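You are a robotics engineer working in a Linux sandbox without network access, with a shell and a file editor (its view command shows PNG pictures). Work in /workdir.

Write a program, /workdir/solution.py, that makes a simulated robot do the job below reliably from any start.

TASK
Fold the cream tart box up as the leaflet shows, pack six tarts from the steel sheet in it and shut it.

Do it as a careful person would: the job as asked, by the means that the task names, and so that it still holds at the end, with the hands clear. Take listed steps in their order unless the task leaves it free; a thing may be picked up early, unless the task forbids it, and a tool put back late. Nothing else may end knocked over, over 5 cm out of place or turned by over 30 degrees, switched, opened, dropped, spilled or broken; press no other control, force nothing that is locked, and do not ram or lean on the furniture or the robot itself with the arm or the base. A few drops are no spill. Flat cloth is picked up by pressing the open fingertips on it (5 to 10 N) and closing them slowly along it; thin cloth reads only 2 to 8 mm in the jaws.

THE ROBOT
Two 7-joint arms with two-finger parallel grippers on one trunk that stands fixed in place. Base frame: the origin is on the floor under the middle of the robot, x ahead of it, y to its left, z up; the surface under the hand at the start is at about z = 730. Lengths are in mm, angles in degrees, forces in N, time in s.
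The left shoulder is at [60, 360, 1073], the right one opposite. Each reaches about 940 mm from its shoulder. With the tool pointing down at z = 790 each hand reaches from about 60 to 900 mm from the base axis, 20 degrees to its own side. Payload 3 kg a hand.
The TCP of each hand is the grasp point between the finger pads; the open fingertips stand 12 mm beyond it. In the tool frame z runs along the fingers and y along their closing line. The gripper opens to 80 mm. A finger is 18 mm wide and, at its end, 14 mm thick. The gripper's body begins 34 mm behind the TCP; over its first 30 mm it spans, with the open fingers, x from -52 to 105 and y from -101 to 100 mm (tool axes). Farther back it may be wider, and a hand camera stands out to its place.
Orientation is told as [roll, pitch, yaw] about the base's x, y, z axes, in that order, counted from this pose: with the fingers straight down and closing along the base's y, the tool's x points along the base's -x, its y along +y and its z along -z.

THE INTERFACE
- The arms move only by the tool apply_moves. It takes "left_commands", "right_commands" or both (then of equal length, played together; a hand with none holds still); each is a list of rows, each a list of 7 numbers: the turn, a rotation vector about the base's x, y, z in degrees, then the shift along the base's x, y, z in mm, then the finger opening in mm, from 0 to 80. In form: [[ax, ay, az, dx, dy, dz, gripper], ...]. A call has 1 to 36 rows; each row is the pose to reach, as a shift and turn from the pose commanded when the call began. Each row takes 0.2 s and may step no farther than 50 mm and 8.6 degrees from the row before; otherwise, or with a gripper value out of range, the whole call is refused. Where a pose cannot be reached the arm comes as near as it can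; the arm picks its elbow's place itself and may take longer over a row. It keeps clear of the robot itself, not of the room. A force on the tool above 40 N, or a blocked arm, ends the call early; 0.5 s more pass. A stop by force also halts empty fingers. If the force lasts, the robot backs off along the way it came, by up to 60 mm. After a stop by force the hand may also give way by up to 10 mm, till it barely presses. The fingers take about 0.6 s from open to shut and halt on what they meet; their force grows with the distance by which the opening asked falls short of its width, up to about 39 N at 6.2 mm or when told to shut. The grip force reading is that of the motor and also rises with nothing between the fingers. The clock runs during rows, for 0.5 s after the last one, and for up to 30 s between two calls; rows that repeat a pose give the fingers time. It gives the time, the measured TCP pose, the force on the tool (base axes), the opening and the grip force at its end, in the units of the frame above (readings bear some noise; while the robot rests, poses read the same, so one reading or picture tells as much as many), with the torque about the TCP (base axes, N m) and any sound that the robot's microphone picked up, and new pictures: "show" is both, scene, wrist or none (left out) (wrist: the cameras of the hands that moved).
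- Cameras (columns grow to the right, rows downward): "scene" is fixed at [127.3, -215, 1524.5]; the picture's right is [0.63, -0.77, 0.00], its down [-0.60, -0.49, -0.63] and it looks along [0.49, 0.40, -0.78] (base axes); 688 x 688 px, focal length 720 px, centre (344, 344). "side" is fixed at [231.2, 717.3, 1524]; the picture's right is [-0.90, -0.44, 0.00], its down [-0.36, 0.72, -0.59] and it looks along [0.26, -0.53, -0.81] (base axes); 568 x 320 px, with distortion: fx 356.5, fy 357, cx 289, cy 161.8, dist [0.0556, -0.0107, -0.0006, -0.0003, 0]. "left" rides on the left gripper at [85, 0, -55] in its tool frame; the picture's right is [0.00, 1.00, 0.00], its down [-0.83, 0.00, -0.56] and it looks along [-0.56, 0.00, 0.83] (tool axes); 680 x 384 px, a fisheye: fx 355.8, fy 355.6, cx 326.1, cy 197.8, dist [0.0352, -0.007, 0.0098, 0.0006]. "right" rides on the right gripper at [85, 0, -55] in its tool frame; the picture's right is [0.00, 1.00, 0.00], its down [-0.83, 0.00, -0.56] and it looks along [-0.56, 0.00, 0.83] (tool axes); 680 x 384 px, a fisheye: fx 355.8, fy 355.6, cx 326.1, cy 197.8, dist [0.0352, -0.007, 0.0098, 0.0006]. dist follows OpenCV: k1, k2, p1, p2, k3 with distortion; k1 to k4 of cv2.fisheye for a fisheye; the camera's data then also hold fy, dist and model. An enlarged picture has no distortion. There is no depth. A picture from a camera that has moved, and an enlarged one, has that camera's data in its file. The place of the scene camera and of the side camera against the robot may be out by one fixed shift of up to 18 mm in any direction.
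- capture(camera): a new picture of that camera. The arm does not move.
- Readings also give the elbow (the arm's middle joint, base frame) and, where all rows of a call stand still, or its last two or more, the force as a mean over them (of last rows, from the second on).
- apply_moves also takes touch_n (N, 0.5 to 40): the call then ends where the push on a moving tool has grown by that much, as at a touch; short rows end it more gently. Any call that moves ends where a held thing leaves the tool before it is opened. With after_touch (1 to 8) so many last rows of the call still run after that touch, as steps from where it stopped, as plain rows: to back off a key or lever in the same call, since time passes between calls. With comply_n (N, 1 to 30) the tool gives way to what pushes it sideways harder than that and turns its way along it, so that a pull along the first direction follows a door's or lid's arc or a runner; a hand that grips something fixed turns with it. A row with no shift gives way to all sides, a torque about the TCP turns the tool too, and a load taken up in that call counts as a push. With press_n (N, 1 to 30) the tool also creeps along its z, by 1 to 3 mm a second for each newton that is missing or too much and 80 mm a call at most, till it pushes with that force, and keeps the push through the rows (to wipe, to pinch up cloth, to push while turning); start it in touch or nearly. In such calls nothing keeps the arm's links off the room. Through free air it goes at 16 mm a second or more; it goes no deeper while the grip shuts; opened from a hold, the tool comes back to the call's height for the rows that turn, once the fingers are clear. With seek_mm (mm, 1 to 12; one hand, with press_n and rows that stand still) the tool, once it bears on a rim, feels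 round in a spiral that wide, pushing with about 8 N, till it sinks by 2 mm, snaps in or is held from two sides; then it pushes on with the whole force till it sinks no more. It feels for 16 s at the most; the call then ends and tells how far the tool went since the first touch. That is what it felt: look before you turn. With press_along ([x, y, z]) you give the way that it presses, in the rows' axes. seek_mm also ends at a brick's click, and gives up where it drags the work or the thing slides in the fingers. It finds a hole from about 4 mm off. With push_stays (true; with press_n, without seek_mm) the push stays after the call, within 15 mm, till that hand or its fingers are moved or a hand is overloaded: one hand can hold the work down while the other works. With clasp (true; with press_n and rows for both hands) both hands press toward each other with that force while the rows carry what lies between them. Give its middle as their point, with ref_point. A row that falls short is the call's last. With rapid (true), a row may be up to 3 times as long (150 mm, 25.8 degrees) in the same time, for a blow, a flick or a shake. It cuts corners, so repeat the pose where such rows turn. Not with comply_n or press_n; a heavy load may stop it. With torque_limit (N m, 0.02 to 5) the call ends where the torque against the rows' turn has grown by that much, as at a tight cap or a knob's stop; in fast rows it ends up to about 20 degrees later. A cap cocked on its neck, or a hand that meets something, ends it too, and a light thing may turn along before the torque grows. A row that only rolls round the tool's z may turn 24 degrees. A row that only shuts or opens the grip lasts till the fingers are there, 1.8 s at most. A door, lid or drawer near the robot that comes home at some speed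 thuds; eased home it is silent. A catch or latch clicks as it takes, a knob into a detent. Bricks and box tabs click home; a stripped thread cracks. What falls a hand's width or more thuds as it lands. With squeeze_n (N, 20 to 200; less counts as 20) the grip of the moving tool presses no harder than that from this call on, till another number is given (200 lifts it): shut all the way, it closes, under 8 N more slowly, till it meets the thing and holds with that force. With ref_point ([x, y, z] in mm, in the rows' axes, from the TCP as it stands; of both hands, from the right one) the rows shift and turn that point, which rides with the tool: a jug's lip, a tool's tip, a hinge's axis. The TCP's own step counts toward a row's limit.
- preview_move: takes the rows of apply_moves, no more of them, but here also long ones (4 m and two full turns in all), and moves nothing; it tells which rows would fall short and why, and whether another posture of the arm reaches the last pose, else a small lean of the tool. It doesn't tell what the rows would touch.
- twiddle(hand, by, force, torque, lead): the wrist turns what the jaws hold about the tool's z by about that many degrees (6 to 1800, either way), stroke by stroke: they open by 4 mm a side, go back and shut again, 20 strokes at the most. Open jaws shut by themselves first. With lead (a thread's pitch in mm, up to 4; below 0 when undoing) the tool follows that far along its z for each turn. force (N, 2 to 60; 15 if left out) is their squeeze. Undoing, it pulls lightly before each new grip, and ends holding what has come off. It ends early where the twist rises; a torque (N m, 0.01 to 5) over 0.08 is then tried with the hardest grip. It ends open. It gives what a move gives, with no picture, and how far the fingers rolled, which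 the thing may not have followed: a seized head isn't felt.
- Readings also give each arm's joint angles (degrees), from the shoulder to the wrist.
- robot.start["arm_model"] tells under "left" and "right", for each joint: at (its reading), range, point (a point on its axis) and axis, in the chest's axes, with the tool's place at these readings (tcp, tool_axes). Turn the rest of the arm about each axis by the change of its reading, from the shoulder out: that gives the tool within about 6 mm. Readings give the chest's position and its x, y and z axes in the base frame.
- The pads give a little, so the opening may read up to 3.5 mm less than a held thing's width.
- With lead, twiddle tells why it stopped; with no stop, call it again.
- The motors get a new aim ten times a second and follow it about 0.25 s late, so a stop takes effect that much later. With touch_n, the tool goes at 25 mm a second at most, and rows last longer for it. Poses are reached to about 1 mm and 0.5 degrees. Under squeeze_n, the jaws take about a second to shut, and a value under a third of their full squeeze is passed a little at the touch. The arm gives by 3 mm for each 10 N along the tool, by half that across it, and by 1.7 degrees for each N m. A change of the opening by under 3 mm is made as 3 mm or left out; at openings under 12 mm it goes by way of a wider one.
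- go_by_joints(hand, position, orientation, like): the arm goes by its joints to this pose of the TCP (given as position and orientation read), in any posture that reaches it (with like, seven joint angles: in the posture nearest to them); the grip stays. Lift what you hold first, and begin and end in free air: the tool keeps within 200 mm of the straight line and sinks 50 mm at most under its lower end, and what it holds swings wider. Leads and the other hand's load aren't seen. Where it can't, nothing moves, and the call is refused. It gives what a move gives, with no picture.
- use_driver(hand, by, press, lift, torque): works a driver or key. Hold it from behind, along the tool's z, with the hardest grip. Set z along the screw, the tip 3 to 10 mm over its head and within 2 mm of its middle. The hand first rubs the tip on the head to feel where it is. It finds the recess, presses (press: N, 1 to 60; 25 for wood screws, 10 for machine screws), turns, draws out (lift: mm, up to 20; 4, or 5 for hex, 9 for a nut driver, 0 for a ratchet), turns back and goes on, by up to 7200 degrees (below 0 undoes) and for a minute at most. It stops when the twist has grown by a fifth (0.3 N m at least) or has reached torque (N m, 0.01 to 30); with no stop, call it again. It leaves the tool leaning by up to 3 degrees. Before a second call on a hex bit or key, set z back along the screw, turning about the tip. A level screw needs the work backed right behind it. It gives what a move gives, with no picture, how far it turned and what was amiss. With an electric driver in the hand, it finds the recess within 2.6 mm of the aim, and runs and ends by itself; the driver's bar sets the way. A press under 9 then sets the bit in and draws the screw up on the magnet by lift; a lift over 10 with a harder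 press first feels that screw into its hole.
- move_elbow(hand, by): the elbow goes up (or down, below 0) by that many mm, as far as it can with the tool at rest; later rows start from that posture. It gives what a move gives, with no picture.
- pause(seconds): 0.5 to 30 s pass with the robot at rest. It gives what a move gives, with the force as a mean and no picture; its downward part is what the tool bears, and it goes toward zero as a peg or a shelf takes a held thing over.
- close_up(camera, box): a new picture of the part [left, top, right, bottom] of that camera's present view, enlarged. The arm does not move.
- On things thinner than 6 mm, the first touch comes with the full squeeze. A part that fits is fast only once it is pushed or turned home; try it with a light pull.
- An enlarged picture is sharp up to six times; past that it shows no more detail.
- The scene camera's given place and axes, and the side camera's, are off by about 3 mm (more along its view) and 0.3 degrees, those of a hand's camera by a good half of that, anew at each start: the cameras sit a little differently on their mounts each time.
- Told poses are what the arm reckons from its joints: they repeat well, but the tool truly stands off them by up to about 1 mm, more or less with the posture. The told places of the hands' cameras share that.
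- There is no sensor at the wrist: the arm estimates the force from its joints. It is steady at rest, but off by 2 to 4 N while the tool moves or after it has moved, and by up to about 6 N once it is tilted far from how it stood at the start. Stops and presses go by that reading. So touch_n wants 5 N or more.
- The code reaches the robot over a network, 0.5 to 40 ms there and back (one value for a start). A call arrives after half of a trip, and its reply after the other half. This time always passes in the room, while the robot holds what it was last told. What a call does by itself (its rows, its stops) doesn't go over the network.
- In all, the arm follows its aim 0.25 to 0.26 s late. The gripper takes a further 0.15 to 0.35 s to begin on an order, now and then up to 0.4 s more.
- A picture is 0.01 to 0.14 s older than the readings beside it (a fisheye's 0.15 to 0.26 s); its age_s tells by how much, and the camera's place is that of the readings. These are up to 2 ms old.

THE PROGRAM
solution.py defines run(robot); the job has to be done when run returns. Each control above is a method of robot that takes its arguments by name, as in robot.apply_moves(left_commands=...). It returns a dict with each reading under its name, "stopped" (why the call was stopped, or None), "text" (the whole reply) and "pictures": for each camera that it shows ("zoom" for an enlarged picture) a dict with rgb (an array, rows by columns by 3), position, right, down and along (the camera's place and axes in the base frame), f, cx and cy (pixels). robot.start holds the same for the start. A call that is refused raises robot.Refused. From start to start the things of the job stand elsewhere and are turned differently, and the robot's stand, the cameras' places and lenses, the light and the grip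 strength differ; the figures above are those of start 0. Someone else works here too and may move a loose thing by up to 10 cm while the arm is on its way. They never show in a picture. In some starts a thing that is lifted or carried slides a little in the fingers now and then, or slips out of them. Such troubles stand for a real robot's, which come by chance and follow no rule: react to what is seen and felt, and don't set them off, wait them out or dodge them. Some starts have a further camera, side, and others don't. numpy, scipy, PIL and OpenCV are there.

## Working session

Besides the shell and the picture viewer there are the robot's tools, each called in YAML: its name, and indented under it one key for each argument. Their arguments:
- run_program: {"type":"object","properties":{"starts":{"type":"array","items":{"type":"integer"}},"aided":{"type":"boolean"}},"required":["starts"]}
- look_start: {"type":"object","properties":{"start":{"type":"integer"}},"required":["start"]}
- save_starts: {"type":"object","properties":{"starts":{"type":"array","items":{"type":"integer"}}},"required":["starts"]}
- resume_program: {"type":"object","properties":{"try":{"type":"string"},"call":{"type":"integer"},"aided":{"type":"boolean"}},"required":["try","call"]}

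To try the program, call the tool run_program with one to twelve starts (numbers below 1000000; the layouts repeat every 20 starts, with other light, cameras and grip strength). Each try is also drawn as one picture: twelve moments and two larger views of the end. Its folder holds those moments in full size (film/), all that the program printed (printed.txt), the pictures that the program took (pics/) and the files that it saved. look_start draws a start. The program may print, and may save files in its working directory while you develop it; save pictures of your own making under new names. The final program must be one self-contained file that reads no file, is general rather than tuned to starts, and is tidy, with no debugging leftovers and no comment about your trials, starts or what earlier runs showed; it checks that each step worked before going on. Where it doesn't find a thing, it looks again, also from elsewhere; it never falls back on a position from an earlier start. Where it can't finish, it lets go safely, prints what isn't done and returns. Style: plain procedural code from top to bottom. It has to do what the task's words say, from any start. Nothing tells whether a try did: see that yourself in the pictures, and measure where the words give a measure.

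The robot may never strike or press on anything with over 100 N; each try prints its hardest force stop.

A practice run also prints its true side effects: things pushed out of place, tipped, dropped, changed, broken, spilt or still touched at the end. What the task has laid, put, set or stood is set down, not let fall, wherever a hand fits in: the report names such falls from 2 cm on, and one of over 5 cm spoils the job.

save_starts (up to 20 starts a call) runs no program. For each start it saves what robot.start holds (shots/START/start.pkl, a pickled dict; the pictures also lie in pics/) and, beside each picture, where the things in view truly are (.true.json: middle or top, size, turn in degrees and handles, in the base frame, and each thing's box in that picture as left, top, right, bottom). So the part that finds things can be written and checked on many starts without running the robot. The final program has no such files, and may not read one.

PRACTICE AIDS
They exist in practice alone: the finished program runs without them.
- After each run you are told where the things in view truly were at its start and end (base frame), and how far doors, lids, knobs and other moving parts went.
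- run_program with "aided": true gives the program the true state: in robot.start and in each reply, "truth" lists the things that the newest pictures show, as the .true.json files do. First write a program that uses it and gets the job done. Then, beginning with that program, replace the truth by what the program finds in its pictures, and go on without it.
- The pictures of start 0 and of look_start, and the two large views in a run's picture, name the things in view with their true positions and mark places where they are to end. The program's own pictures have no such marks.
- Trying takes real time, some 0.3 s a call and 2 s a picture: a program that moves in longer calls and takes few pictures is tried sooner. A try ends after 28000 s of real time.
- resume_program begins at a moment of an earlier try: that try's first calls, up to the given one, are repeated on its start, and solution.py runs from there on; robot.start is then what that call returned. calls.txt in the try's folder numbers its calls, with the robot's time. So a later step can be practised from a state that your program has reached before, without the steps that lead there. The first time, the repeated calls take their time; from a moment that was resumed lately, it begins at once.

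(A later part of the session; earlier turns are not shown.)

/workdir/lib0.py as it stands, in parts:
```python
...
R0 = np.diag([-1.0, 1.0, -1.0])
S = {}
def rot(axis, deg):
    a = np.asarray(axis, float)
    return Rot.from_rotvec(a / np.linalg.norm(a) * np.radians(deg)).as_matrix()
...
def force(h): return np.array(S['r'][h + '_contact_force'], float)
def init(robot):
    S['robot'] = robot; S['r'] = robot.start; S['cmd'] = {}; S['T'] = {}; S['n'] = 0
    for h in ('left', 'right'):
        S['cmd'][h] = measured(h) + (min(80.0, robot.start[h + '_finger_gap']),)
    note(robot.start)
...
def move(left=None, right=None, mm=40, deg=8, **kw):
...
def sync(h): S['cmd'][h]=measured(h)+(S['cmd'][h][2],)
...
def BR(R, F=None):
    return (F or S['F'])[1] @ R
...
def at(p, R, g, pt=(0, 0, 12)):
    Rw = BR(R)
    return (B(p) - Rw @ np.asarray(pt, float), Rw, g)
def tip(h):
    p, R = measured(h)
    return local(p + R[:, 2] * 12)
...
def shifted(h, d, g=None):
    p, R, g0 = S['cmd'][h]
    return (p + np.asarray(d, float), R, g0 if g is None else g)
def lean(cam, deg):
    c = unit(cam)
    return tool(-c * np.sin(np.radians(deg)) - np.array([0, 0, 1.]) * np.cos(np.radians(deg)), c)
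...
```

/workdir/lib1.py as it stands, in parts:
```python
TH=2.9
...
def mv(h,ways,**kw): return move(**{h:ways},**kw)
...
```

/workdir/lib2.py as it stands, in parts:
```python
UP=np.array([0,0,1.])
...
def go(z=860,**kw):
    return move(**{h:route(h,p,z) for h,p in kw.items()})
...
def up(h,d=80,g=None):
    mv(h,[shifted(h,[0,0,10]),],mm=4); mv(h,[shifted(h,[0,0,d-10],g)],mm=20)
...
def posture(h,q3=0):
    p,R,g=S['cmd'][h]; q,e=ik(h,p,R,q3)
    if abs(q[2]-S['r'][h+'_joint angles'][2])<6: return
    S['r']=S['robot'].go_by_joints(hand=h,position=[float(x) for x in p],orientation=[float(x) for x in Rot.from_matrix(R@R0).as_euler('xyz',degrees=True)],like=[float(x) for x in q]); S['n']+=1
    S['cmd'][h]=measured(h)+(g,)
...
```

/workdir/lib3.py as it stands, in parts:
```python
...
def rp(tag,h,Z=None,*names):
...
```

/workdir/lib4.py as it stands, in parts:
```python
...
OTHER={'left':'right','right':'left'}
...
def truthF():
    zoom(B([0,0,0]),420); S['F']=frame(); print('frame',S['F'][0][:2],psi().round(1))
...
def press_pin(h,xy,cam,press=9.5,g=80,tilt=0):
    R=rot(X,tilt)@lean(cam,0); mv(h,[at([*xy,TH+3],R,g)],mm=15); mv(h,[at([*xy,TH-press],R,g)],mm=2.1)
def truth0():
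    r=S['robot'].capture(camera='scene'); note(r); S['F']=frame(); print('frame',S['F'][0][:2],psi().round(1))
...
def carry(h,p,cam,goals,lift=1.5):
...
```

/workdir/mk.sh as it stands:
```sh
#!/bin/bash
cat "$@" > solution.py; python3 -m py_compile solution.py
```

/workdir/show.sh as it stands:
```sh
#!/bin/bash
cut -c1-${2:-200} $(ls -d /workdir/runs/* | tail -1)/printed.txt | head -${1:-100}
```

```bash
cd /workdir; cat > lib5.py <<'E'
def flap(C,u,L,g,x0=0):
    u=np.array(u,float); C=np.array(C,float)
    def f(pu,z,ln): return at(C+u*pu+UP*z,lean(u,ln),g,(-9,0,12))
    def arc(th,ln=15,s=9,r=L):
        t=np.radians(th); d=max(t,np.radians(90-ln)); s=min(s,(r*np.sin(t)-18*np.sin(np.radians(ln)))/np.sin(d))
        return f(r*np.cos(t)+1.45*np.sin(t)-s*np.cos(d),1.45+r*np.sin(t)-1.45*np.cos(t)-s*np.sin(d),ln)
    return f,arc
def fold(W,C,u,L,pinxy,top,g=60,push=9,dbg=False,hold=20,pin2=None):
    P=OTHER[W]; u=np.array(u,float); C=np.array(C,float); Z=C+u*L/2; D=Z if dbg else None
    f,arc=flap(C,u,L,g)
    move(**{P:[at([*pinxy,75],lean(-u,0),80)],W:[f(L+5,75,0)]})
    sync(P); sync(W); press_pin(P,pinxy,-u); rp('pin',P)
    mv(W,[f(L+5,2.5,0)],mm=15); mv(W,[f(L+5,-1.5,0)],mm=.7); z0=tip(W)[2]; print('z0',z0,force(W))
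    r=L-push
    mv(W,[f(L+5,z0+.8,0)]*2+[f(L-1,z0+.8,0),f(r,z0+.9,0)],mm=2.2); rp('push',W,D)
    mv(W,[f(r,z0+z,l) for z,l in ((1.8,2),(2.9,6),(4.1,10),(5.4,14),(7,15))]+[f(r*np.cos(t),r*np.sin(t),15) for t in np.radians(np.arange(19,48,4))]); rp(' 45',W,Z)
    mv(W,[f(L*np.cos(t)-3,L*np.sin(t)-9,15) for t in np.radians([35,28,21])]+[f(L+5,6,15)],mm=4)
    mv(W,[arc(t) for t in np.arange(14,61,4)]); rp(' 60',W,D)
    if pin2:
        mv(W,[arc(t) for t in (50,40,30)]); up(P,25); mv(P,[at([*pin2,20],lean(-u,0),80)]); sync(P); press_pin(P,pin2,-u,6); mv(W,[arc(t) for t in (40,50,60)])
    mv(W,[arc(t,min(15,178-t)) for t in np.linspace(67,top,13)]); S['robot'].pause(seconds=hold); rp(' top',W,Z)
    mv(W,[arc(t) for t in np.linspace(top-10,70,8)]+[f(22,45,8),f(26,75,0)])
    up(P,80); rp(' free',W,Z)
def backwall():
    W,P='left','right'; Z=[0,120,40]; L=188; f,arc=flap([0,76.5,0],Y,L,60)
    hold=lambda z,g:at([-92,-15,z],lean(-Y,0),g)
    move(**{P:[hold(85,36)],W:[f(L+7,75,0)]}); sync(P); sync(W)
    mv(P,[hold(16,36)],mm=15); mv(P,[hold(16,0)]*5,squeeze_n=25); mv(P,[hold(13,0)],mm=1.5); rp('hold',P)
    mv(W,[f(L+7,6,15)],mm=15); r=L-3
    mv(W,[f(r,6,15)],mm=2.2); rp('push',W,Z)
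    for ts in ((1,2,3,4,6,8,10),(13,16,19,22,25),(28,31,34,37,40)):
        mv(W,[f(r*np.cos(t)-2*np.sin(t),6+r*np.sin(t)-min(12,np.degrees(t)*.5),15) for t in np.radians(ts)]); rp(' t%d'%ts[-1],W,Z)
    mv(W,[arc(t,15,15,L) for t in np.arange(44,91,4)]); S['robot'].pause(seconds=8); rp(' 90',W,Z); rp(' hold',P)
    mv(W,[arc(t,15,15,L) for t in np.arange(84,35,-6)]); mv(W,[shifted(W,BR(np.eye(3))@[0,50,0]),shifted(W,BR(np.eye(3))@[0,50,120])]); rp(' free',W,Z)
    mv(P,[hold(16,0),hold(16,36),hold(16,36),hold(16,36),hold(90,36)],mm=20); truthF(); rp(' end',W,Z)
E
cat > e22.py <<'E'
def run(robot):
    init(robot); truth0(); S['only']=['left lid wing','right lid wing','lid flap','lid','back wall']
    fold('left',[86.6,205,0],X,37,(-58,205),155,g=36,dbg=False,hold=12)
    truthF()
    go(right=(np.array([450,-50,880.]),R0,80))
    go(left=at([200,100,130],lean(Y,0),36)); posture('left')
    carry('left',(92,-10),Y,[((560,200),80),((500,185),45),((480,170),0)])
    go(left=at([0,330,130],lean(Y,0),60)); posture('left')
    go(right=at([0,0,130],lean(-Y,0),80)); posture('right')
    fold('left',[0,264.5,0],Y,36.5,(0,170),170,g=60,dbg=True,hold=12,pin2=(0,102))
    truthF()
    backwall()
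E
./mk.sh lib0.py lib1.py lib2.py lib3.py lib4.py lib5.py e22.py; tail -1 runs/048_start6/calls.txt
```

```text
273 441.2 s close_up
```

resume_program:
  try: "048_start6"
  call: 273
  aided: true

```text
start 6: the program crashed; ended at 514 s after 38 calls; force stops 2, the hardest at 40 N; side effects: none; picture: runs/050_start6/film.png
truly, at the start (base frame, mm): cream tart box middle [495.0, 252.0, 731.0], turned 2.0 degrees; tart middle [569.0, -103.0, 744.0], turned -48.0 degrees; cream tart box inside top [495.0, 253.0, 733.0], turned 2.0 degrees; tart middle [506.0, -19.0, 744.0], turned 27.0 degrees; tart middle [579.0, -29.0, 744.0], turned -23.0 degrees; tart middle [651.0, -39.0, 744.0], turned -73.0 degrees; tart middle [496.0, -93.0, 744.0], turned 2.0 degrees; tart middle [641.0, -113.0, 744.0], turned -98.0 degrees; steel sheet middle [574.0, -66.0, 734.0], turned 82.0 degrees; cream tart box right back ear middle [605.0, 354.0, 731.0], turned to 0.0 degrees (shut 90.0, open 0.0); cream tart box back wall middle [491.0, 351.0, 731.0], turned to -0.0 degrees (shut 90.0, open 0.0); cream tart box right lid wing middle [592.0, 451.0, 731.0], turned to 0.0 degrees (shut 90.0, open 0.0); basket middle [555.0, -325.0, 748.0], turned -90.0 degrees; cream tart box right side middle [609.0, 256.0, 731.0], turned to 0.0 degrees (shut 90.0, open 0.0); cream tart box lid middle [488.0, 445.0, 731.0], turned to 0.0 degrees (shut 90.0, open 0.0); leaflet middle [848.0, 227.0, 863.0], turned -92.0 degrees
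truly, at the end (base frame, mm): cream tart box middle [480.0, 169.0, 731.0], turned 0.0 degrees; tart middle [569.0, -103.0, 744.0], turned -48.0 degrees; cream tart box inside top [480.0, 171.0, 733.0], turned 0.0 degrees; tart middle [506.0, -19.0, 744.0], turned 27.0 degrees; tart middle [579.0, -29.0, 744.0], turned -23.0 degrees; tart middle [651.0, -39.0, 744.0], turned -73.0 degrees; tart middle [496.0, -93.0, 744.0], turned 2.0 degrees; tart middle [641.0, -113.0, 744.0], turned -98.0 degrees; cream tart box lid flap middle [479.0, 452.0, 732.0], turned to 0.4 degrees (shut 90.0, open 0.0); cream tart box back wall middle [480.0, 269.0, 731.0], turned to -0.0 degrees (shut 90.0, open 0.0); cream tart box lid middle [479.0, 363.0, 732.0], turned to 0.0 degrees (shut 90.0, open 0.0); cream tart box right back ear middle [546.0, 246.0, 754.0], turned to 82.0 degrees (shut 90.0, open 0.0); cream tart box left back ear middle [413.0, 246.0, 755.0], turned to 82.4 degrees (shut 90.0, open 0.0); cream tart box left lid wing middle [392.0, 365.0, 749.0], turned to 88.9 degrees (shut 90.0, open 0.0); cream tart box right lid wing middle [582.0, 366.0, 737.0], turned to 19.6 degrees (shut 90.0, open 0.0); cream tart box right side middle [572.0, 170.0, 754.0], turned to 90.0 degrees (shut 90.0, open 0.0)
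truly, parts that move: cream tart box right back ear turns from 90 (shut) to 0 (open) degrees: 0 at the start, 0 to 82.1 on the way, 82 at the end; cream tart box back wall turns from 90 (shut) to 0 (open) degrees: -0 at the start, -0.2 to -0 on the way, -0 at the end; cream tart box right lid wing turns from 90 (shut) to 0 (open) degrees: 0 at the start, 0 to 38 on the way, 19.6 at the end; cream tart box right side turns from 90 (shut) to 0 (open) degrees: 0 at the start, 0 to 90 on the way, 90 at the end; cream tart box lid turns from 90 (shut) to 0 (open) degrees: 0 at the start, 0 to 0.1 on the way, 0 at the end; cream tart box left lid wing turns from 90 (shut) to 0 (open) degrees: 0.1 at the start, -0.1 to 149.4 on the way, 88.9 at the end; cream tart box left back ear turns from 90 (shut) to 0 (open) degrees: 82.6 at the start, 82.4 to 82.6 on the way, 82.4 at the end; cream tart box lid flap turns from 90 (shut) to 0 (open) degrees: 0.3 at the start, 0.3 to 0.4 on the way, 0.4 at the end
); the commanded pose is now the measured one []
 60[10] F[ 0.9 0.4 -0.4] dp[0. 0. 0.] do[0. 0. 0.] g35.7/0.0 STOP stopped in row 3 (left hand): the force on the tool passed its limit at 40 N (the readings
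 top[11] F[ 1.4 0.2 -0.5] dp[-0.6 -0.1 -0.7] do[ 0. -0.1 0.1] g35.7/0.1 |[-58 -6] t0 Llidwing=88 Rlidwing=22 
 free[15] F[-0.1 0.1 -0.3] dp[-0.1 -0. -0.7] do[-0.1 0.1 0.3] g35.7/0.2 |[-57 -6] t0 Llidwing=88 Rlidwing=19 
frame [641. 153.] 91.0
pinch[23] F[-0.2 0.3 -0.1] dp[ 0.2 -0.3 -0.3] do[-0.1 -0.1 0. ] g2.8/22.3
frame [480. 169.] 0.0
RESYNC right [  0.2 -27.9   8.4] None ['right hand out of reach, approached as far as the arm can: row 5 (row 5: the arm would meet the other arm; short by 28.0 mm and 0.0 degrees)']
RESYNC right [  0.5 -27.1  75.5] None ['right hand out of reach, approached as far as the arm can: row 1 (row 1: the arm would meet the other arm; short by 11.0 mm and 0.0 degrees)']
RESYNC right [  0.4 -22.2  71.9] None ['right hand out of reach, approached as far as the arm can: row 2 (row 2: the arm would meet the other arm; short by 4.0 mm and 0.0 degrees)']
Traceback (most recent call last):
  File "solution.py", line 455, in run
    fold('left',[0,264.5,0],Y,36.5,(0,170),170,g=60,dbg=True,hold=12,pin2=(0,102))
    ~~~~^^^^^^^^^^^^^^^^^^^^^^^^^^^^^^^^^^^^^^^^^^^^^^^^^^^^^^^^^^^^^^^^^^^^^^^^^^
  File "solution.py", line 422, in fold
    sync(P); sync(W); press_pin(P,pinxy,-u); rp('pin',P)
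                      ~~~~~~~~~^^^^^^^^^^^^
  File "solution.py", line 325, in press_pin
    R=rot(X,tilt)@lean(cam,0); mv(h,[at([*xy,TH+3],R,g)],mm=15); mv(h,[at([*xy,TH-press],R,g)],mm=2.1)
                                                                 ~~^^^^^^^^^^^^^^^^^^^^^^^^^^^^^^^^^^^
  File "solution.py", line 137, in mv
    def mv(h,ways,**kw): return move(**{h:ways},**kw)
                                ~~~~^^^^^^^^^^^^^^^^^
  File "solution.py", line 42, in move
    r = S['r'] = S['robot'].apply_moves(**args, **kw); S['n'] += 1
                 ~~~~~~~~~~~~~~~~~~~~~~^^^^^^^^^^^^^^
Refused: row 1 steps farther than a row can; nothing moved
```

```bash
cd /workdir; ./show.sh 12 260; sed -n 273,312p runs/050_start6/calls.txt | tr '\n' ';'
```

```text
frame [635. 210.] 90.0
pin[3] F[-5.1 2.4 18.5] dp[ 0.9 -1.1 9.4] do[-0.1 -0.  0. ] g79.8/0.6
z0 0.4000731081065396 [0.  0.6 6.8]
push[6] F[21.9 -0.1 0.4] dp[ 7.5 -0.2 -0. ] do[-0.1 -0.9 0.3] g35.7/0.0
 45[7] F[21.3 3.8 10.2] dp[ 7.7 -1.  3.8] do[ 0. -0.5 0.2] g35.7/0.1 |[-3 -2] t0 Llidwing=89 Rlidwing=38 
RESYNC left [ -0.2  19.5 -18.1] stopped in row 3 (left hand): the force on the tool passed its limit at 40 N (the readings are from after the stop); the commanded pose is now the measured one []
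 60[10] F[ 0.9 0.4 -0.4] dp[0. 0. 0.] do[0. 0. 0.] g35.7/0.0 STOP stopped in row 3 (left hand): the force on the tool passed its limit at 40 N (the readings
 top[11] F[ 1.4 0.2 -0.5] dp[-0.6 -0.1 -0.7] do[ 0. -0.1 0.1] g35.7/0.1 |[-58 -6] t0 Llidwing=88 Rlidwing=22 
 free[15] F[-0.1 0.1 -0.3] dp[-0.1 -0. -0.7] do[-0.1 0.1 0.3] g35.7/0.2 |[-57 -6] t0 Llidwing=88 Rlidwing=19 
frame [641. 153.] 91.0
pinch[23] F[-0.2 0.3 -0.1] dp[ 0.2 -0.3 -0.3] do[-0.1 -0.1 0. ] g2.8/22.3
frame [480. 169.] 0.0
273 441.2 s close_up;274 441.2 s capture;275 442.4 s apply_moves;276 443.9 s apply_moves;277 445.7 s apply_moves;278 447.2 s apply_moves;279 448.9 s apply_moves;280 451.4 s apply_moves;281 454.6 s apply_moves;282 454.6 s capture;283 454.7 s close_up;284 457.2 s apply_moves;285 458.2 s apply_moves;286 461.3 s apply_moves;287 473.9 s pause;288 473.9 s close_up;289 476.4 s apply_moves;290 477.6 s apply_moves;291 478.9 s apply_moves;292 478.9 s close_up;293 479.0 s close_up;294 482.1 s apply_moves;295 485.4 s apply_moves;296 487.5 s go_by_joints;297 489.1 s apply_moves;298 490.7 s apply_moves;299 492.8 s apply_moves;300 499.6 s apply_moves;301 501.3 s apply_moves;302 502.6 s apply_moves;303 502.6 s close_up;304 505.6 s apply_moves;305 506.9 s go_by_joints;306 509.9 s apply_moves;307 511.0 s go_by_joints;308 512.7 s apply_moves;309 513.4 s apply_moves;310 514.3 s apply_moves;
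```

View /workdir/runs/050_start6/film.png

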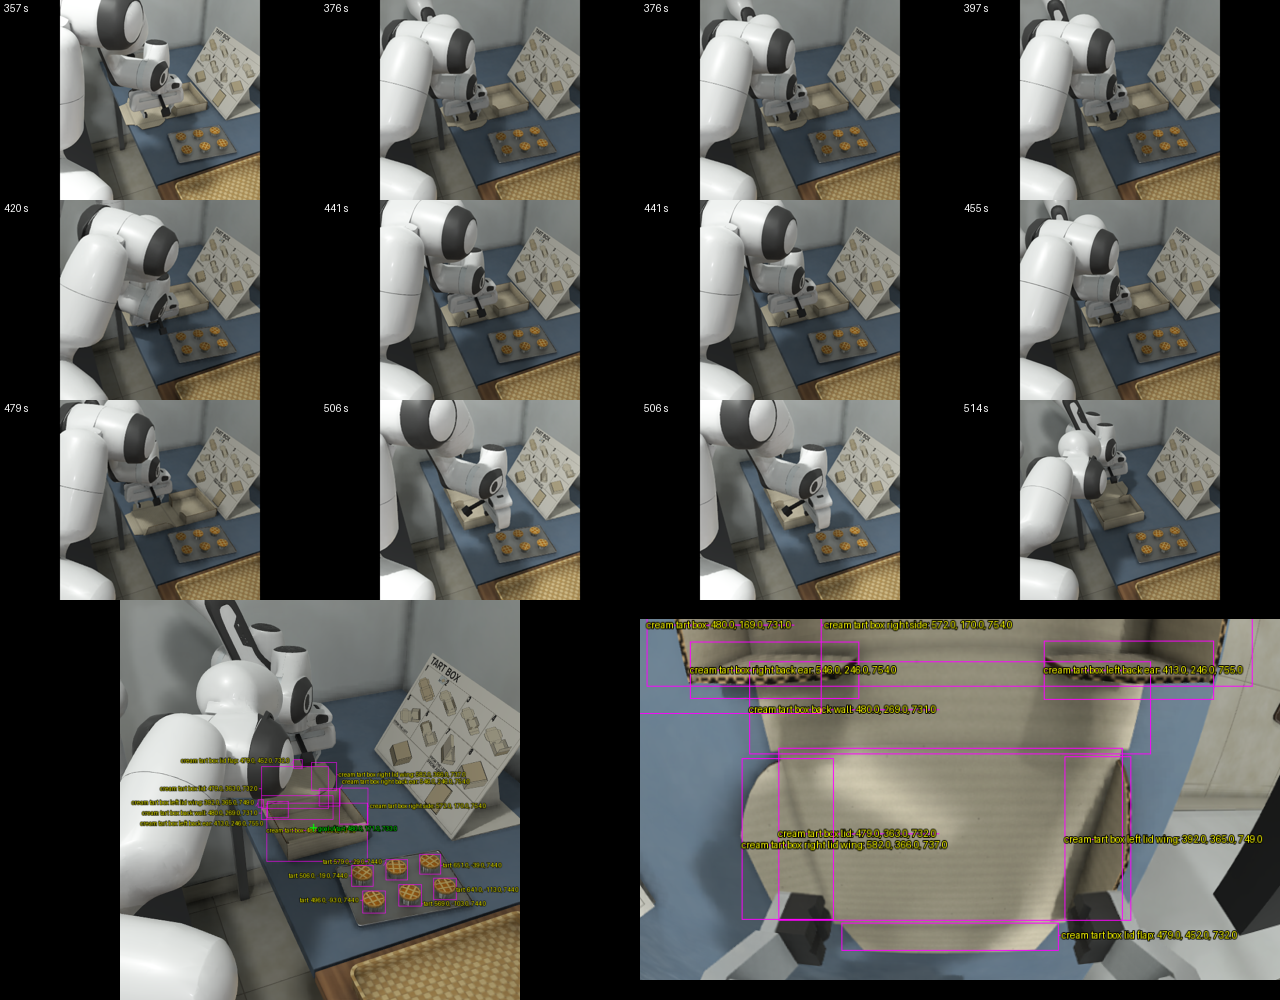

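```bash
cd /workdir; python3 - <<'E'
s=open('lib5.py').read()
s=s.replace("s=min(s,(r*np.sin(t)-18*np.sin(np.radians(ln)))/np.sin(d))","s=min(s,(r*np.sin(t)-2-18*np.sin(np.radians(ln)))/np.sin(d)) if th<90 else s")
s=s.replace("hold=20,pin2=None):","hold=20,pin2=None,pl=0):")
s=s.replace("move(**{P:[at([*pinxy,75],lean(-u,0),80)],W:[f(L+5,75,0)]})\n    sync(P); sync(W); press_pin(P,pinxy,-u); rp('pin',P)",
"pp=lambda z:at([*pinxy,z],lean(-u,pl),80,(9 if pl else 0,0,12))\n    move(**{P:[pp(75)],W:[f(L+5,75,0)]})\n    sync(P); sync(W); mv(P,[pp(TH+3)],mm=15); mv(P,[pp(TH-10.5)],mm=2.1); rp('pin',P)")
s=s.replace("+[f(L+5,6,15)],mm=4)","+[f(L+5,7,15)],mm=4)")
open('lib5.py','w').write(s)
s=open('e22.py').read()
s=s.replace("(0,170),170,g=60,dbg=True,hold=12,pin2=(0,102))","(0,145),170,g=60,dbg=True,hold=12,pin2=(0,102),pl=8)")
open('e22.py','w').write(s)
E
./mk.sh lib0.py lib1.py lib2.py lib3.py lib4.py lib5.py e22.py
```

```text
(no output)
```

resume_program:
  try: "048_start6"
  call: 273
  aided: true

```text
start 6: the program ran to its end; ended at 595 s after 83 calls; force stops 0; side effects: none; picture: runs/051_start6/film.png
truly, at the start (base frame, mm): cream tart box middle [495.0, 252.0, 731.0], turned 2.0 degrees; tart middle [569.0, -103.0, 744.0], turned -48.0 degrees; cream tart box inside top [495.0, 253.0, 733.0], turned 2.0 degrees; tart middle [506.0, -19.0, 744.0], turned 27.0 degrees; tart middle [579.0, -29.0, 744.0], turned -23.0 degrees; tart middle [651.0, -39.0, 744.0], turned -73.0 degrees; tart middle [496.0, -93.0, 744.0], turned 2.0 degrees; tart middle [641.0, -113.0, 744.0], turned -98.0 degrees; steel sheet middle [574.0, -66.0, 734.0], turned 82.0 degrees; cream tart box right back ear middle [605.0, 354.0, 731.0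], turned to 0.0 degrees (shut 90.0, open 0.0); cream tart box back wall middle [491.0, 351.0, 731.0], turned to -0.0 degrees (shut 90.0, open 0.0); cream tart box right lid wing middle [592.0, 451.0, 731.0], turned to 0.0 degrees (shut 90.0, open 0.0); basket middle [555.0, -325.0, 748.0], turned -90.0 degrees; cream tart box right side middle [609.0, 256.0, 731.0], turned to 0.0 degrees (shut 90.0, open 0.0); cream tart box lid middle [488.0, 445.0, 731.0], turned to 0.0 degrees (shut 90.0, open 0.0); leaflet middle [848.0, 227.0, 863.0], turned -92.0 degrees
truly, at the end (base frame, mm): cream tart box middle [481.0, 164.0, 732.0], turned 0.0 degrees; tart middle [569.0, -103.0, 744.0], turned -48.0 degrees; cream tart box inside top [481.0, 166.0, 733.0], turned 0.0 degrees; tart middle [506.0, -19.0, 744.0], turned 27.0 degrees; tart middle [579.0, -29.0, 744.0], turned -23.0 degrees; tart middle [651.0, -39.0, 744.0], turned -73.0 degrees; tart middle [496.0, -93.0, 744.0], turned 2.0 degrees; tart middle [641.0, -113.0, 744.0], turned -98.0 degrees; cream tart box left side middle [390.0, 164.0, 754.0], turned to 89.9 degrees (shut 90.0, open 0.0); cream tart box left front ear middle [418.0, 91.0, 754.0], turned to 89.6 degrees (shut 90.0, open 0.0); cream tart box left back ear middle [414.0, 240.0, 754.0], turned to 82.4 degrees (shut 90.0, open 0.0); cream tart box wall top middle [481.0, 91.0, 777.0], turned to 77.9 degrees (shut 90.0, open 0.0); cream tart box inner wall middle [481.0, 94.0, 756.0], turned to 101.0 degrees (shut 90.0, open 0.0); cream tart box front wall middle [481.0, 87.0, 754.0], turned to 89.5 degrees (shut 90.0, open 0.0); cream tart box back wall middle [481.0, 263.0, 732.0], turned to -0.0 degrees (shut 90.0, open 0.0); cream tart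 box right back ear middle [548.0, 241.0, 755.0], turned to 81.9 degrees (shut 90.0, open 0.0)
truly, parts that move: cream tart box right back ear turns from 90 (shut) to 0 (open) degrees: 0 at the start, 0 to 82 on the way, 81.9 at the end; cream tart box back wall turns from 90 (shut) to 0 (open) degrees: -0 at the start, -0.1 to -0 on the way, -0 at the end; cream tart box right lid wing turns from 90 (shut) to 0 (open) degrees: 0 at the start, 0 to 0.5 on the way, 0.4 at the end; cream tart box right side turns from 90 (shut) to 0 (open) degrees: 0 at the start, 0 to 89.9 on the way, 88.6 at the end; cream tart box lid turns from 90 (shut) to 0 (open) degrees: 0 at the start, 0 to 5.5 on the way, -0 at the end; cream tart box left lid wing turns from 90 (shut) to 0 (open) degrees: 89.2 at the start, 89 to 89.2 on the way, 89 at the end; cream tart box lid flap turns from 90 (shut) to 0 (open) degrees: 0.3 at the start, 0.3 to 165.3 on the way, 99.1 at the end; cream tart box left back ear turns from 90 (shut) to 0 (open) degrees: 82.5 at the start, 82.4 to 82.5 on the way, 82.4 at the end
frame [635. 210.] 90.0
pin[3] F[-5.3 3.2 20.9] dp[ 0.8 -0.1 10.6] do[-0.1 -0.3 0.4] g80.1/0.5
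z0 0.7001644930309112 [0.2 0.4 3.3]
push[6] F[20.6 -0.1 0.9] dp[ 7.8 -0.2 1. ] do[ 0. -0.8 0.3] g35.3/0.0
 45[7] F[-0.  1.3 -0.5] dp[ 0.1 -0.3 0.8] do[-0.2 0.1 -0.1] g35.7/0.0 |[ 1 -2] t0 Llidwing=89 
 60[10] F[-0.1 0.7 -0.3] dp[0.2 0.1 0.6] do[-0.2 0.1 -0. ] g35.7/0.0
 top[11] F[ 0.2 0.2 -0.5] dp[-0.1 0.2 1. ] do[-0.2 0.2 -0.1] g35.7/0.0 |[ 1 -3] t0 Llidwing=89 
 free[15] F[0.1 0.8 0.7] dp[ 0.1 0.2 -0.1] do[0.2 0.1 0.1] g35.7/0.1 |[ 0 -1] t0 Llidwing=89 
frame [636. 210.] 90.0
pinch[23] F[-0.4 -0.4 -0.6] dp[0.8 0.4 0.2] do[ 0. -0.1 0. ] g2.8/22.3
frame [479. 169.] 0.0
pin[34] F[-2.6 -4.3 14.6] dp[ 1.4 1.5 10.6] do[ 0.2 -0.1 0.4] g79.8/0.0
z0 0.7000000000000455 [-0.7 -2.1  4.1]
push[37] F[ 0.4 20.4 1. ] dp[1. 7.9 1.4] do[0.5 0. 0.6] g59.8/0.1 |[ 3 -1] t0 Llidwing=89 lidflap=1 
 45[39] F[-1.3 16.5 8.5] dp[1.4 7.1 4.6] do[ 0.4 -0.2 0.4] g59.8/0.0 |[ 3 -3] t0 Llidwing=89 lidflap=37 
 60[42] F[-1.5 14.7 8.5] dp[0.9 6.1 4.9] do[ 0.5 -0.3 0.2] g59.5/0.0 |[ 3 -2] t0 Llidwing=89 lidflap=46 
 top[51] F[-1.  2.7 4.2] dp[0.3 0.5 1.9] do[-0.2 -0.  0. ] g59.8/0.0 |[ 2 -5] t0 Llidwing=89 lidflap=165 
 free[55] F[0.8 0.8 0.7] dp[ 0.5 -0.3 0.5] do[-0.3 -0.1 0. ] g59.8/0.1 |[ 2 -5] t0 Llidwing=89 lidflap=99 
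frame [481. 164.] 0.0
hold[61] F[-1.4 -2.2 4.6] dp[0.1 0.9 3. ] do[0.2 0. 0.2] g2.8/22.0
push[63] F[-0.4 7.3 0.1] dp[0.6 2.9 0.1] do[ 0.5 -0.1 0.2] g59.8/0.1 |[ 0 -1] t0 Llidwing=89 lidflap=107 
 t10[65] F[0. 4.9 1. ] dp[0.8 2.1 0.2] do[ 0.5 -0.1 0.1] g59.5/0.1 |[ 0 -1] t0 Llidwing=89 lidflap=111 lid=5 
 t25[67] F[-0.9 0.6 -0.5] dp[-0.2 0.7 -0.1] do[0.4 0. 0.3] g59.8/0.0 |[0 0] t0 Llidwing=89 lidflap=100 
 t40[69] F[0.1 0.7 0.5] dp[ 0.  0.1 -0.4] do[0.4 0. 0.4] g59.8/0.3 |[0 0] t0 Llidwing=89 lidflap=99 
 90[71] F[ 0.7 0.2 -0.2] dp[ 0.2 0.3 -0.3] do[0.4 0. 0.4] g59.8/0.1 |[0 0] t0 Llidwing=89 lidflap=99 
 hold[72] F[ 0. -0.3 4.9] dp[0.9 0.9 3.3] do[0.2 0. 0.2] g2.8/22.0
 free[74] F[0.5 0.6 0.9] dp[ 0.5 0.8 -0.2] do[ 0.3 -0.1 0.2] g59.8/0.0 |[0 1] t0 Llidwing=89 lidflap=99 
frame [481. 164.] 0.0
 end[77] F[0.3 0.3 0.7] dp[ 0.7 0.4 -0.5] do[0.2 0. 0.2] g59.8/0.2 |[0 0] t0 Llidwing=89 lidflap=99
```

```bash
cd /workdir; ./show.sh 22 200
```

```text
frame [635. 210.] 90.0
pin[3] F[-5.3 3.2 20.9] dp[ 0.8 -0.1 10.6] do[-0.1 -0.3 0.4] g80.1/0.5
z0 0.7001644930309112 [0.2 0.4 3.3]
push[6] F[20.6 -0.1 0.9] dp[ 7.8 -0.2 1. ] do[ 0. -0.8 0.3] g35.3/0.0
 45[7] F[-0.  1.3 -0.5] dp[ 0.1 -0.3 0.8] do[-0.2 0.1 -0.1] g35.7/0.0 |[ 1 -2] t0 Llidwing=89 
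 60[10] F[-0.1 0.7 -0.3] dp[0.2 0.1 0.6] do[-0.2 0.1 -0. ] g35.7/0.0
 top[11] F[ 0.2 0.2 -0.5] dp[-0.1 0.2 1. ] do[-0.2 0.2 -0.1] g35.7/0.0 |[ 1 -3] t0 Llidwing=89 
 free[15] F[0.1 0.8 0.7] dp[ 0.1 0.2 -0.1] do[0.2 0.1 0.1] g35.7/0.1 |[ 0 -1] t0 Llidwing=89 
frame [636. 210.] 90.0
pinch[23] F[-0.4 -0.4 -0.6] dp[0.8 0.4 0.2] do[ 0. -0.1 0. ] g2.8/22.3
frame [479. 169.] 0.0
pin[34] F[-2.6 -4.3 14.6] dp[ 1.4 1.5 10.6] do[ 0.2 -0.1 0.4] g79.8/0.0
z0 0.7000000000000455 [-0.7 -2.1  4.1]
push[37] F[ 0.4 20.4 1. ] dp[1. 7.9 1.4] do[0.5 0. 0.6] g59.8/0.1 |[ 3 -1] t0 Llidwing=89 lidflap=1 
 45[39] F[-1.3 16.5 8.5] dp[1.4 7.1 4.6] do[ 0.4 -0.2 0.4] g59.8/0.0 |[ 3 -3] t0 Llidwing=89 lidflap=37 
 60[42] F[-1.5 14.7 8.5] dp[0.9 6.1 4.9] do[ 0.5 -0.3 0.2] g59.5/0.0 |[ 3 -2] t0 Llidwing=89 lidflap=46 
 top[51] F[-1.  2.7 4.2] dp[0.3 0.5 1.9] do[-0.2 -0.  0. ] g59.8/0.0 |[ 2 -5] t0 Llidwing=89 lidflap=165 
 free[55] F[0.8 0.8 0.7] dp[ 0.5 -0.3 0.5] do[-0.3 -0.1 0. ] g59.8/0.1 |[ 2 -5] t0 Llidwing=89 lidflap=99 
frame [481. 164.] 0.0
hold[61] F[-1.4 -2.2 4.6] dp[0.1 0.9 3. ] do[0.2 0. 0.2] g2.8/22.0
push[63] F[-0.4 7.3 0.1] dp[0.6 2.9 0.1] do[ 0.5 -0.1 0.2] g59.8/0.1 |[ 0 -1] t0 Llidwing=89 lidflap=107 
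 t10[65] F[0. 4.9 1. ] dp[0.8 2.1 0.2] do[ 0.5 -0.1 0.1] g59.5/0.1 |[ 0 -1] t0 Llidwing=89 lidflap=111 lid=5 
```

```bash
cd /workdir; python3 - <<'E'
s=open('lib5.py').read()
s=s.replace("mv(W,[f(L+5,z0+.8,0)]*2+[f(L-1,z0+.8,0),f(r,z0+.9,0)],mm=2.2); rp('push',W,D)",
"""z=z0+.7; mv(W,[f(L+5,z,0)]*2+[f(L+3.5,z,0)]); b=tip(W)[2]-z; z-=b; z0-=b
    mv(W,[f(L+3,z,0),f(r,z,0)],mm=2.2); print('bias %.1f true z %.1f'%(b,tip(W)[2]-z0-b)); rp('push',W,D)""")
s=s.replace("(1.8,2),(2.9,6),(4.1,10),(5.4,14),(7,15)","(1.5,2),(2.6,6),(3.9,10),(5.3,14),(7,15)")
s=s[:s.index('def backwall')]+'''def backwall():
    W,P='left','right'; Z=[0,120,40]; L=188; f,arc=flap([0,76.5,0],Y,L,60); H=np.array([0,76.5,1.45])
    hold=lambda z,g:at([92,-15,z],lean(-Y,0),g)
    def wing(t,g,dz=0):
        R=rot(X,t); return at(H+R@(np.array([-86.6,205,18+dz])-H),R@lean(Y,0),g)
    move(**{P:[hold(85,36)],W:[wing(0,30,70)]}); sync(P); sync(W)
    move(**{P:[hold(16,36)],W:[wing(0,30)]},mm=15); move(**{P:[hold(16,0)]*5,W:[wing(0,0)]*5},squeeze_n=25); mv(P,[hold(13,0)],mm=1.5); rp('hold',P); rp('wing',W)
    for ts in ((3,6,9,12,15),(18,21,24,27,30),(33,36,39,42,45)):
        mv(W,[wing(t,0) for t in ts]); rp(' t%d'%ts[-1],W,Z)
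    mv(W,[wing(t,0) for t in (40,35,30,25,20)]+[wing(20,30)]*4+[wing(20,30,70)],mm=20); rp(' let',W,Z)
    mv(W,[f(L+25,150,15)]); mv(W,[f(L+25,25,15)],mm=25)
    for ts in (np.arange(12,41,4),np.arange(44,65,4),np.arange(66,91,4)):
        mv(W,[arc(t,15,15,L) for t in ts]); rp(' a%d'%ts[-1],W,Z)
    S['robot'].pause(seconds=8); rp(' hold',P)
    mv(W,[arc(t,15,15,L) for t in np.arange(84,35,-6)]); mv(W,[shifted(W,BR(np.eye(3))@[0,50,0]),shifted(W,BR(np.eye(3))@[0,50,120])]); rp(' free',W,Z)
    mv(P,[hold(16,0),hold(16,36),hold(16,36),hold(16,36),hold(90,36)],mm=20); go(right=(np.array([560,-150,900.]),S['cmd'][P][1],80)); truthF(); rp(' end',W,Z)
'''
open('lib5.py','w').write(s)
s=open('e22.py').read()
s=s.replace("dbg=True,hold=12,pin2","dbg=False,hold=12,pin2").replace("'lid','back wall']","'lid','back wall','left back ear','right back ear']")
open('e22.py','w').write(s)
E
./mk.sh lib0.py lib1.py lib2.py lib3.py lib4.py lib5.py e22.py
```

```text
(no output)
```

resume_program:
  try: "048_start6"
  call: 273
  aided: true

```text
start 6: the program ran to its end; ended at 603 s after 89 calls; force stops 0; side effects: none; picture: runs/052_start6/film.png
truly, at the start (base frame, mm): cream tart box middle [495.0, 252.0, 731.0], turned 2.0 degrees; tart middle [569.0, -103.0, 744.0], turned -48.0 degrees; cream tart box inside top [495.0, 253.0, 733.0], turned 2.0 degrees; tart middle [506.0, -19.0, 744.0], turned 27.0 degrees; tart middle [579.0, -29.0, 744.0], turned -23.0 degrees; tart middle [651.0, -39.0, 744.0], turned -73.0 degrees; tart middle [496.0, -93.0, 744.0], turned 2.0 degrees; tart middle [641.0, -113.0, 744.0], turned -98.0 degrees; steel sheet middle [574.0, -66.0, 734.0], turned 82.0 degrees; cream tart box right back ear middle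 [605.0, 354.0, 731.0], turned to 0.0 degrees (shut 90.0, open 0.0); cream tart box back wall middle [491.0, 351.0, 731.0], turned to -0.0 degrees (shut 90.0, open 0.0); cream tart box right lid wing middle [592.0, 451.0, 731.0], turned to 0.0 degrees (shut 90.0, open 0.0); basket middle [555.0, -325.0, 748.0], turned -90.0 degrees; cream tart box right side middle [609.0, 256.0, 731.0], turned to 0.0 degrees (shut 90.0, open 0.0); cream tart box lid middle [488.0, 445.0, 731.0], turned to 0.0 degrees (shut 90.0, open 0.0); leaflet middle [848.0, 227.0, 863.0], turned -92.0 degrees
truly, at the end (base frame, mm): cream tart box middle [482.0, 165.0, 731.0], turned 0.0 degrees; tart middle [569.0, -103.0, 744.0], turned -48.0 degrees; cream tart box inside top [482.0, 166.0, 733.0], turned 0.0 degrees; tart middle [506.0, -19.0, 744.0], turned 27.0 degrees; tart middle [579.0, -29.0, 744.0], turned -23.0 degrees; tart middle [651.0, -39.0, 744.0], turned -73.0 degrees; tart middle [496.0, -93.0, 744.0], turned 2.0 degrees; tart middle [641.0, -113.0, 744.0], turned -98.0 degrees; steel sheet middle [574.0, -66.0, 734.0], turned 82.0 degrees; cream tart box lid flap middle [481.0, 424.0, 767.0], turned to 99.4 degrees (shut 90.0, open 0.0); cream tart box lid middle [481.0, 358.0, 743.0], turned to -0.2 degrees (shut 90.0, open 0.0); cream tart box right lid wing middle [568.0, 359.0, 760.0], turned to 91.3 degrees (shut 90.0, open 0.0); cream tart box left lid wing middle [394.0, 358.0, 760.0], turned to 88.5 degrees (shut 90.0, open 0.0); basket middle [555.0, -325.0, 748.0], turned -90.0 degrees; cream tart box wall top middle [483.0, 91.0, 777.0], turned to 77.9 degrees (shut 90.0, open 0.0); cream tart box front wall middle [483.0, 88.0, 754.0], turned to 89.5 degrees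 (shut 90.0, open 0.0)
truly, parts that move: cream tart box right back ear turns from 90 (shut) to 0 (open) degrees: 0 at the start, 0 to 83.6 on the way, 82.4 at the end; cream tart box back wall turns from 90 (shut) to 0 (open) degrees: -0 at the start, -0.1 to 5.7 on the way, 5.6 at the end; cream tart box right lid wing turns from 90 (shut) to 0 (open) degrees: 0 at the start, 0 to 153.1 on the way, 91.3 at the end; cream tart box right side turns from 90 (shut) to 0 (open) degrees: 0 at the start, 0 to 91.4 on the way, 89.8 at the end; cream tart box lid turns from 90 (shut) to 0 (open) degrees: 0 at the start, -1.6 to 11.1 on the way, -0.2 at the end; cream tart box left lid wing turns from 90 (shut) to 0 (open) degrees: 89.2 at the start, 87.6 to 89.8 on the way, 88.5 at the end; cream tart box lid flap turns from 90 (shut) to 0 (open) degrees: 0.3 at the start, 0.3 to 165.8 on the way, 99.4 at the end; cream tart box left back ear turns from 90 (shut) to 0 (open) degrees: 82.5 at the start, 82.4 to 82.5 on the way, 82.4 at the end
.3 20.1 -0.1] dp[0.7 7.4 0.9] do[ 0.9 -0.2 0.3] g59.8/0.0
 45[40] F[-1.5 16.1 8. ] dp[1.3 6.5 4.6] do[ 0.5 -0.3 0.2] g59.8/0.0 |[ 4 -4] t0 Llidwing=89 Rlidwing=91 lidflap=38 Lbackear=82 Rbackear=82
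 60[43] F[-0.6 9.2 3.9] dp[0.8 3.7 2.1] do[ 0.3 -0.2 0.3] g59.8/0.2
 top[51] F[0.5 3.7 2.7] dp[0.4 0.2 1.8] do[ 0. -0.1 0.1] g59.5/0.1 |[ 2 -4] t0 Llidwing=89 Rlidwing=91 lidflap=165 Lbackear=82 Rbackear=82
 free[55] F[-0.4 -0.1 0.8] dp[ 0.2 -0.5 0.7] do[0.2 0. 0. ] g59.8/0.1 |[ 2 -5] t0 Llidwing=89 Rlidwing=91 lidflap=99 Lbackear=82 Rbackear=82
frame [482. 166.] 0.0
hold[61] F[-2.5 1.8 5.1] dp[-0.3 -0.2 3.9] do[-0.1 -0.  0.1] g2.8/21.8
wing[61] F[ 0.5 -1.2 0.5] dp[ 0.6 -0.9 -0.5] do[ 0.1 -0.2 -0.1] g2.8/22.1
 t15[62] F[ 0.3 0.4 -0.4] dp[ 0.3 -0.2 -0.3] do[-0.1 0.3 0.1] g2.8/22.0 |[0 0] t2 Llidwing=88 Rlidwing=91 lidflap=99 lid=6 Lbackear=82 Rbackear=82
 t30[64] F[-1.7 2.3 -1.5] dp[-0.2 -0.1 -0.2] do[ 0.2 -0. -0.2] g2.8/22.2 |[ 0 -2] t2 Llidwing=87 Rlidwing=91 lidflap=99 lid=11 Lbackear=82 Rbackear=82
RESYNC left [ -0.2  20.  -16.1] None ['left hand out of reach, approached as far as the arm can: row 2 (row 2: the arm would meet the other arm; short by 5.0 mm and 2.0 degrees)']
 t45[66] F[-1.5 2.2 -1.8] dp[0. 0. 0.] do[0. 0. 0.] g2.8/22.3 |[ 0 -2] t2 Llidwing=88 Rlidwing=91 lidflap=99 lid=10 Lbackear=82 Rbackear=83
RESYNC left [ -0.1   3.5 -41.6] None ['left hand out of reach, approached as far as the arm can: row 1 (row 1: the arm would meet the other arm; short by 14.0 mm and 6.0 degrees)']
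 let[68] F[-1.5 2.2 -1.9] dp[0. 0. 0.] do[0. 0. 0.] g2.8/21.9 |[ 0 -2] t2 Llidwing=88 Rlidwing=91 lidflap=99 lid=10 Lbackear=82 Rbackear=83
 a40[72] F[-0.9 0.2 0.6] dp[0.5 0. 0.3] do[-0. -0.1 -0.1] g59.5/0.1 |[ 1 -1] t0 Llidwing=88 Rlidwing=91 lidflap=99 backwall=3 Lbackear=82 Rbackear=82
 a64[74] F[-0.7 -0.5 0.2] dp[ 0.1 0.1 -0.3] do[-0.  0. -0.1] g59.5/0.1 |[ 1 -1] t0 Llidwing=88 Rlidwing=91 lidflap=99 backwall=5 Lbackear=82 Rbackear=82
 a90[76] F[-0.7 0.9 0.4] dp[ 0.3 -0.7 -0.3] do[-0.  0. -0.1] g59.5/0.2 |[ 1 -1] t0 Llidwing=88 Rlidwing=91 lidflap=99 backwall=5 Lbackear=82 Rbackear=82
 hold[77] F[-0.7 0.5 4. ] dp[ 0.7 -0.2 3.8] do[ 0. -0.1 0.3] g2.8/22.3
 free[79] F[-0.3 0.3 -0.1] dp[-0.1 0.9 -0.1] do[-0. 0. 0.] g59.5/0.0 |[1 0] t0 Llidwing=88 Rlidwing=91 lidflap=99 backwall=5 Lbackear=82 Rbackear=82
frame [482. 165.] 0.0
 end[83] F[-0.5 0.8 0.3] dp[ 0.3 -0.1 0.3] do[-0.1 0. -0.1] g59.5/0.0 |[0 0] t0 Llidwing=88 Rlidwing=91 lidflap=99 backwall=5 Lbackear=82 Rbackear=82
```

```bash
cd /workdir; sed -n 326,345p runs/052_start6/calls.txt | tr '\n' ';'; python3 - <<'E'
s=open('lib5.py').read()
s=s[:s.index('def backwall')]+'''def backwall():
    W,P='left','right'; Z=[0,120,40]; L=189.4; f,arc=flap([0,76.5,0],Y,L,60); H=np.array([0,76.5,1.45])
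    hold=lambda z,g:at([-92,-15,z],lean(-Y,0),g)
    move(**{P:[hold(85,36)],W:[f(L+6,75,0)]}); sync(P); sync(W)
    mv(P,[hold(16,36)],mm=15); mv(P,[hold(16,0)]*5,squeeze_n=25); mv(P,[hold(12,0)],mm=1.5); rp('hold',P)
    mv(W,[f(L+5,2.5,0)],mm=15); mv(W,[f(L+5,-1.5,0)],mm=.7); z0=tip(W)[2]; r=L-4
    z=z0+.7; mv(W,[f(L+5,z,0)]*2+[f(L+3.5,z,0)]); b=tip(W)[2]-z; z-=b; z0-=b
    mv(W,[f(L+3,z,0),f(r,z,0)],mm=2.2); rp('push',W,Z)
    for ts in ((.4,1,2,3,4,6,8,10),(13,16,19,22,25),(28,31,34,37,40)):
        mv(W,[f(r*np.cos(t),z+r*np.sin(t),min(15,np.degrees(t)*2)) for t in np.radians(ts)]); rp(' t%d'%ts[-1],W,Z)
    mv(W,[f(r*np.cos(t),z+r*np.sin(t),15) for t in np.radians([35,30,25,20,15,10,6])]+[f(L+8,12,15)]); rp(' let',W,Z)
    for ts in (np.arange(8,41,4),np.arange(44,65,4),np.arange(66,91,4)):
        mv(W,[arc(t,15,15,L-1.4) for t in ts]); rp(' a%d'%ts[-1],W,Z)
    S['robot'].pause(seconds=8); rp(' hold',P)
    mv(W,[arc(t,15,15,L) for t in np.arange(84,35,-6)]); mv(W,[shifted(W,BR(np.eye(3))@[0,50,0]),shifted(W,BR(np.eye(3))@[0,50,120])]); rp(' free',W,Z)
    mv(P,[hold(16,0),hold(16,36),hold(16,36),hold(16,36),hold(90,36)],mm=20); go(right=(np.array([560,-150,900.]),S['cmd'][P][1],80)); truthF(); rp(' end',W,Z)
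'''
open('lib5.py','w').write(s)
E
cat > e23.py <<'E'
def run(robot):
    init(robot); truth0(); S['only']=['lid flap','lid','back wall','left back ear','right back ear']
    backwall()
E
./mk.sh lib0.py lib1.py lib2.py lib3.py lib4.py lib5.py e23.py
```

```text
326 542.2 s apply_moves;327 545.6 s apply_moves;328 558.2 s pause;329 558.2 s close_up;330 560.7 s apply_moves;331 561.9 s apply_moves;332 563.2 s apply_moves;333 563.2 s close_up;334 563.3 s close_up;335 565.4 s apply_moves;336 567.6 s apply_moves;337 569.6 s apply_moves;338 570.5 s apply_moves;339 572.0 s apply_moves;340 572.1 s close_up;341 573.6 s apply_moves;342 573.6 s close_up;343 574.6 s apply_moves;344 574.6 s close_up;345 575.4 s apply_moves;
```

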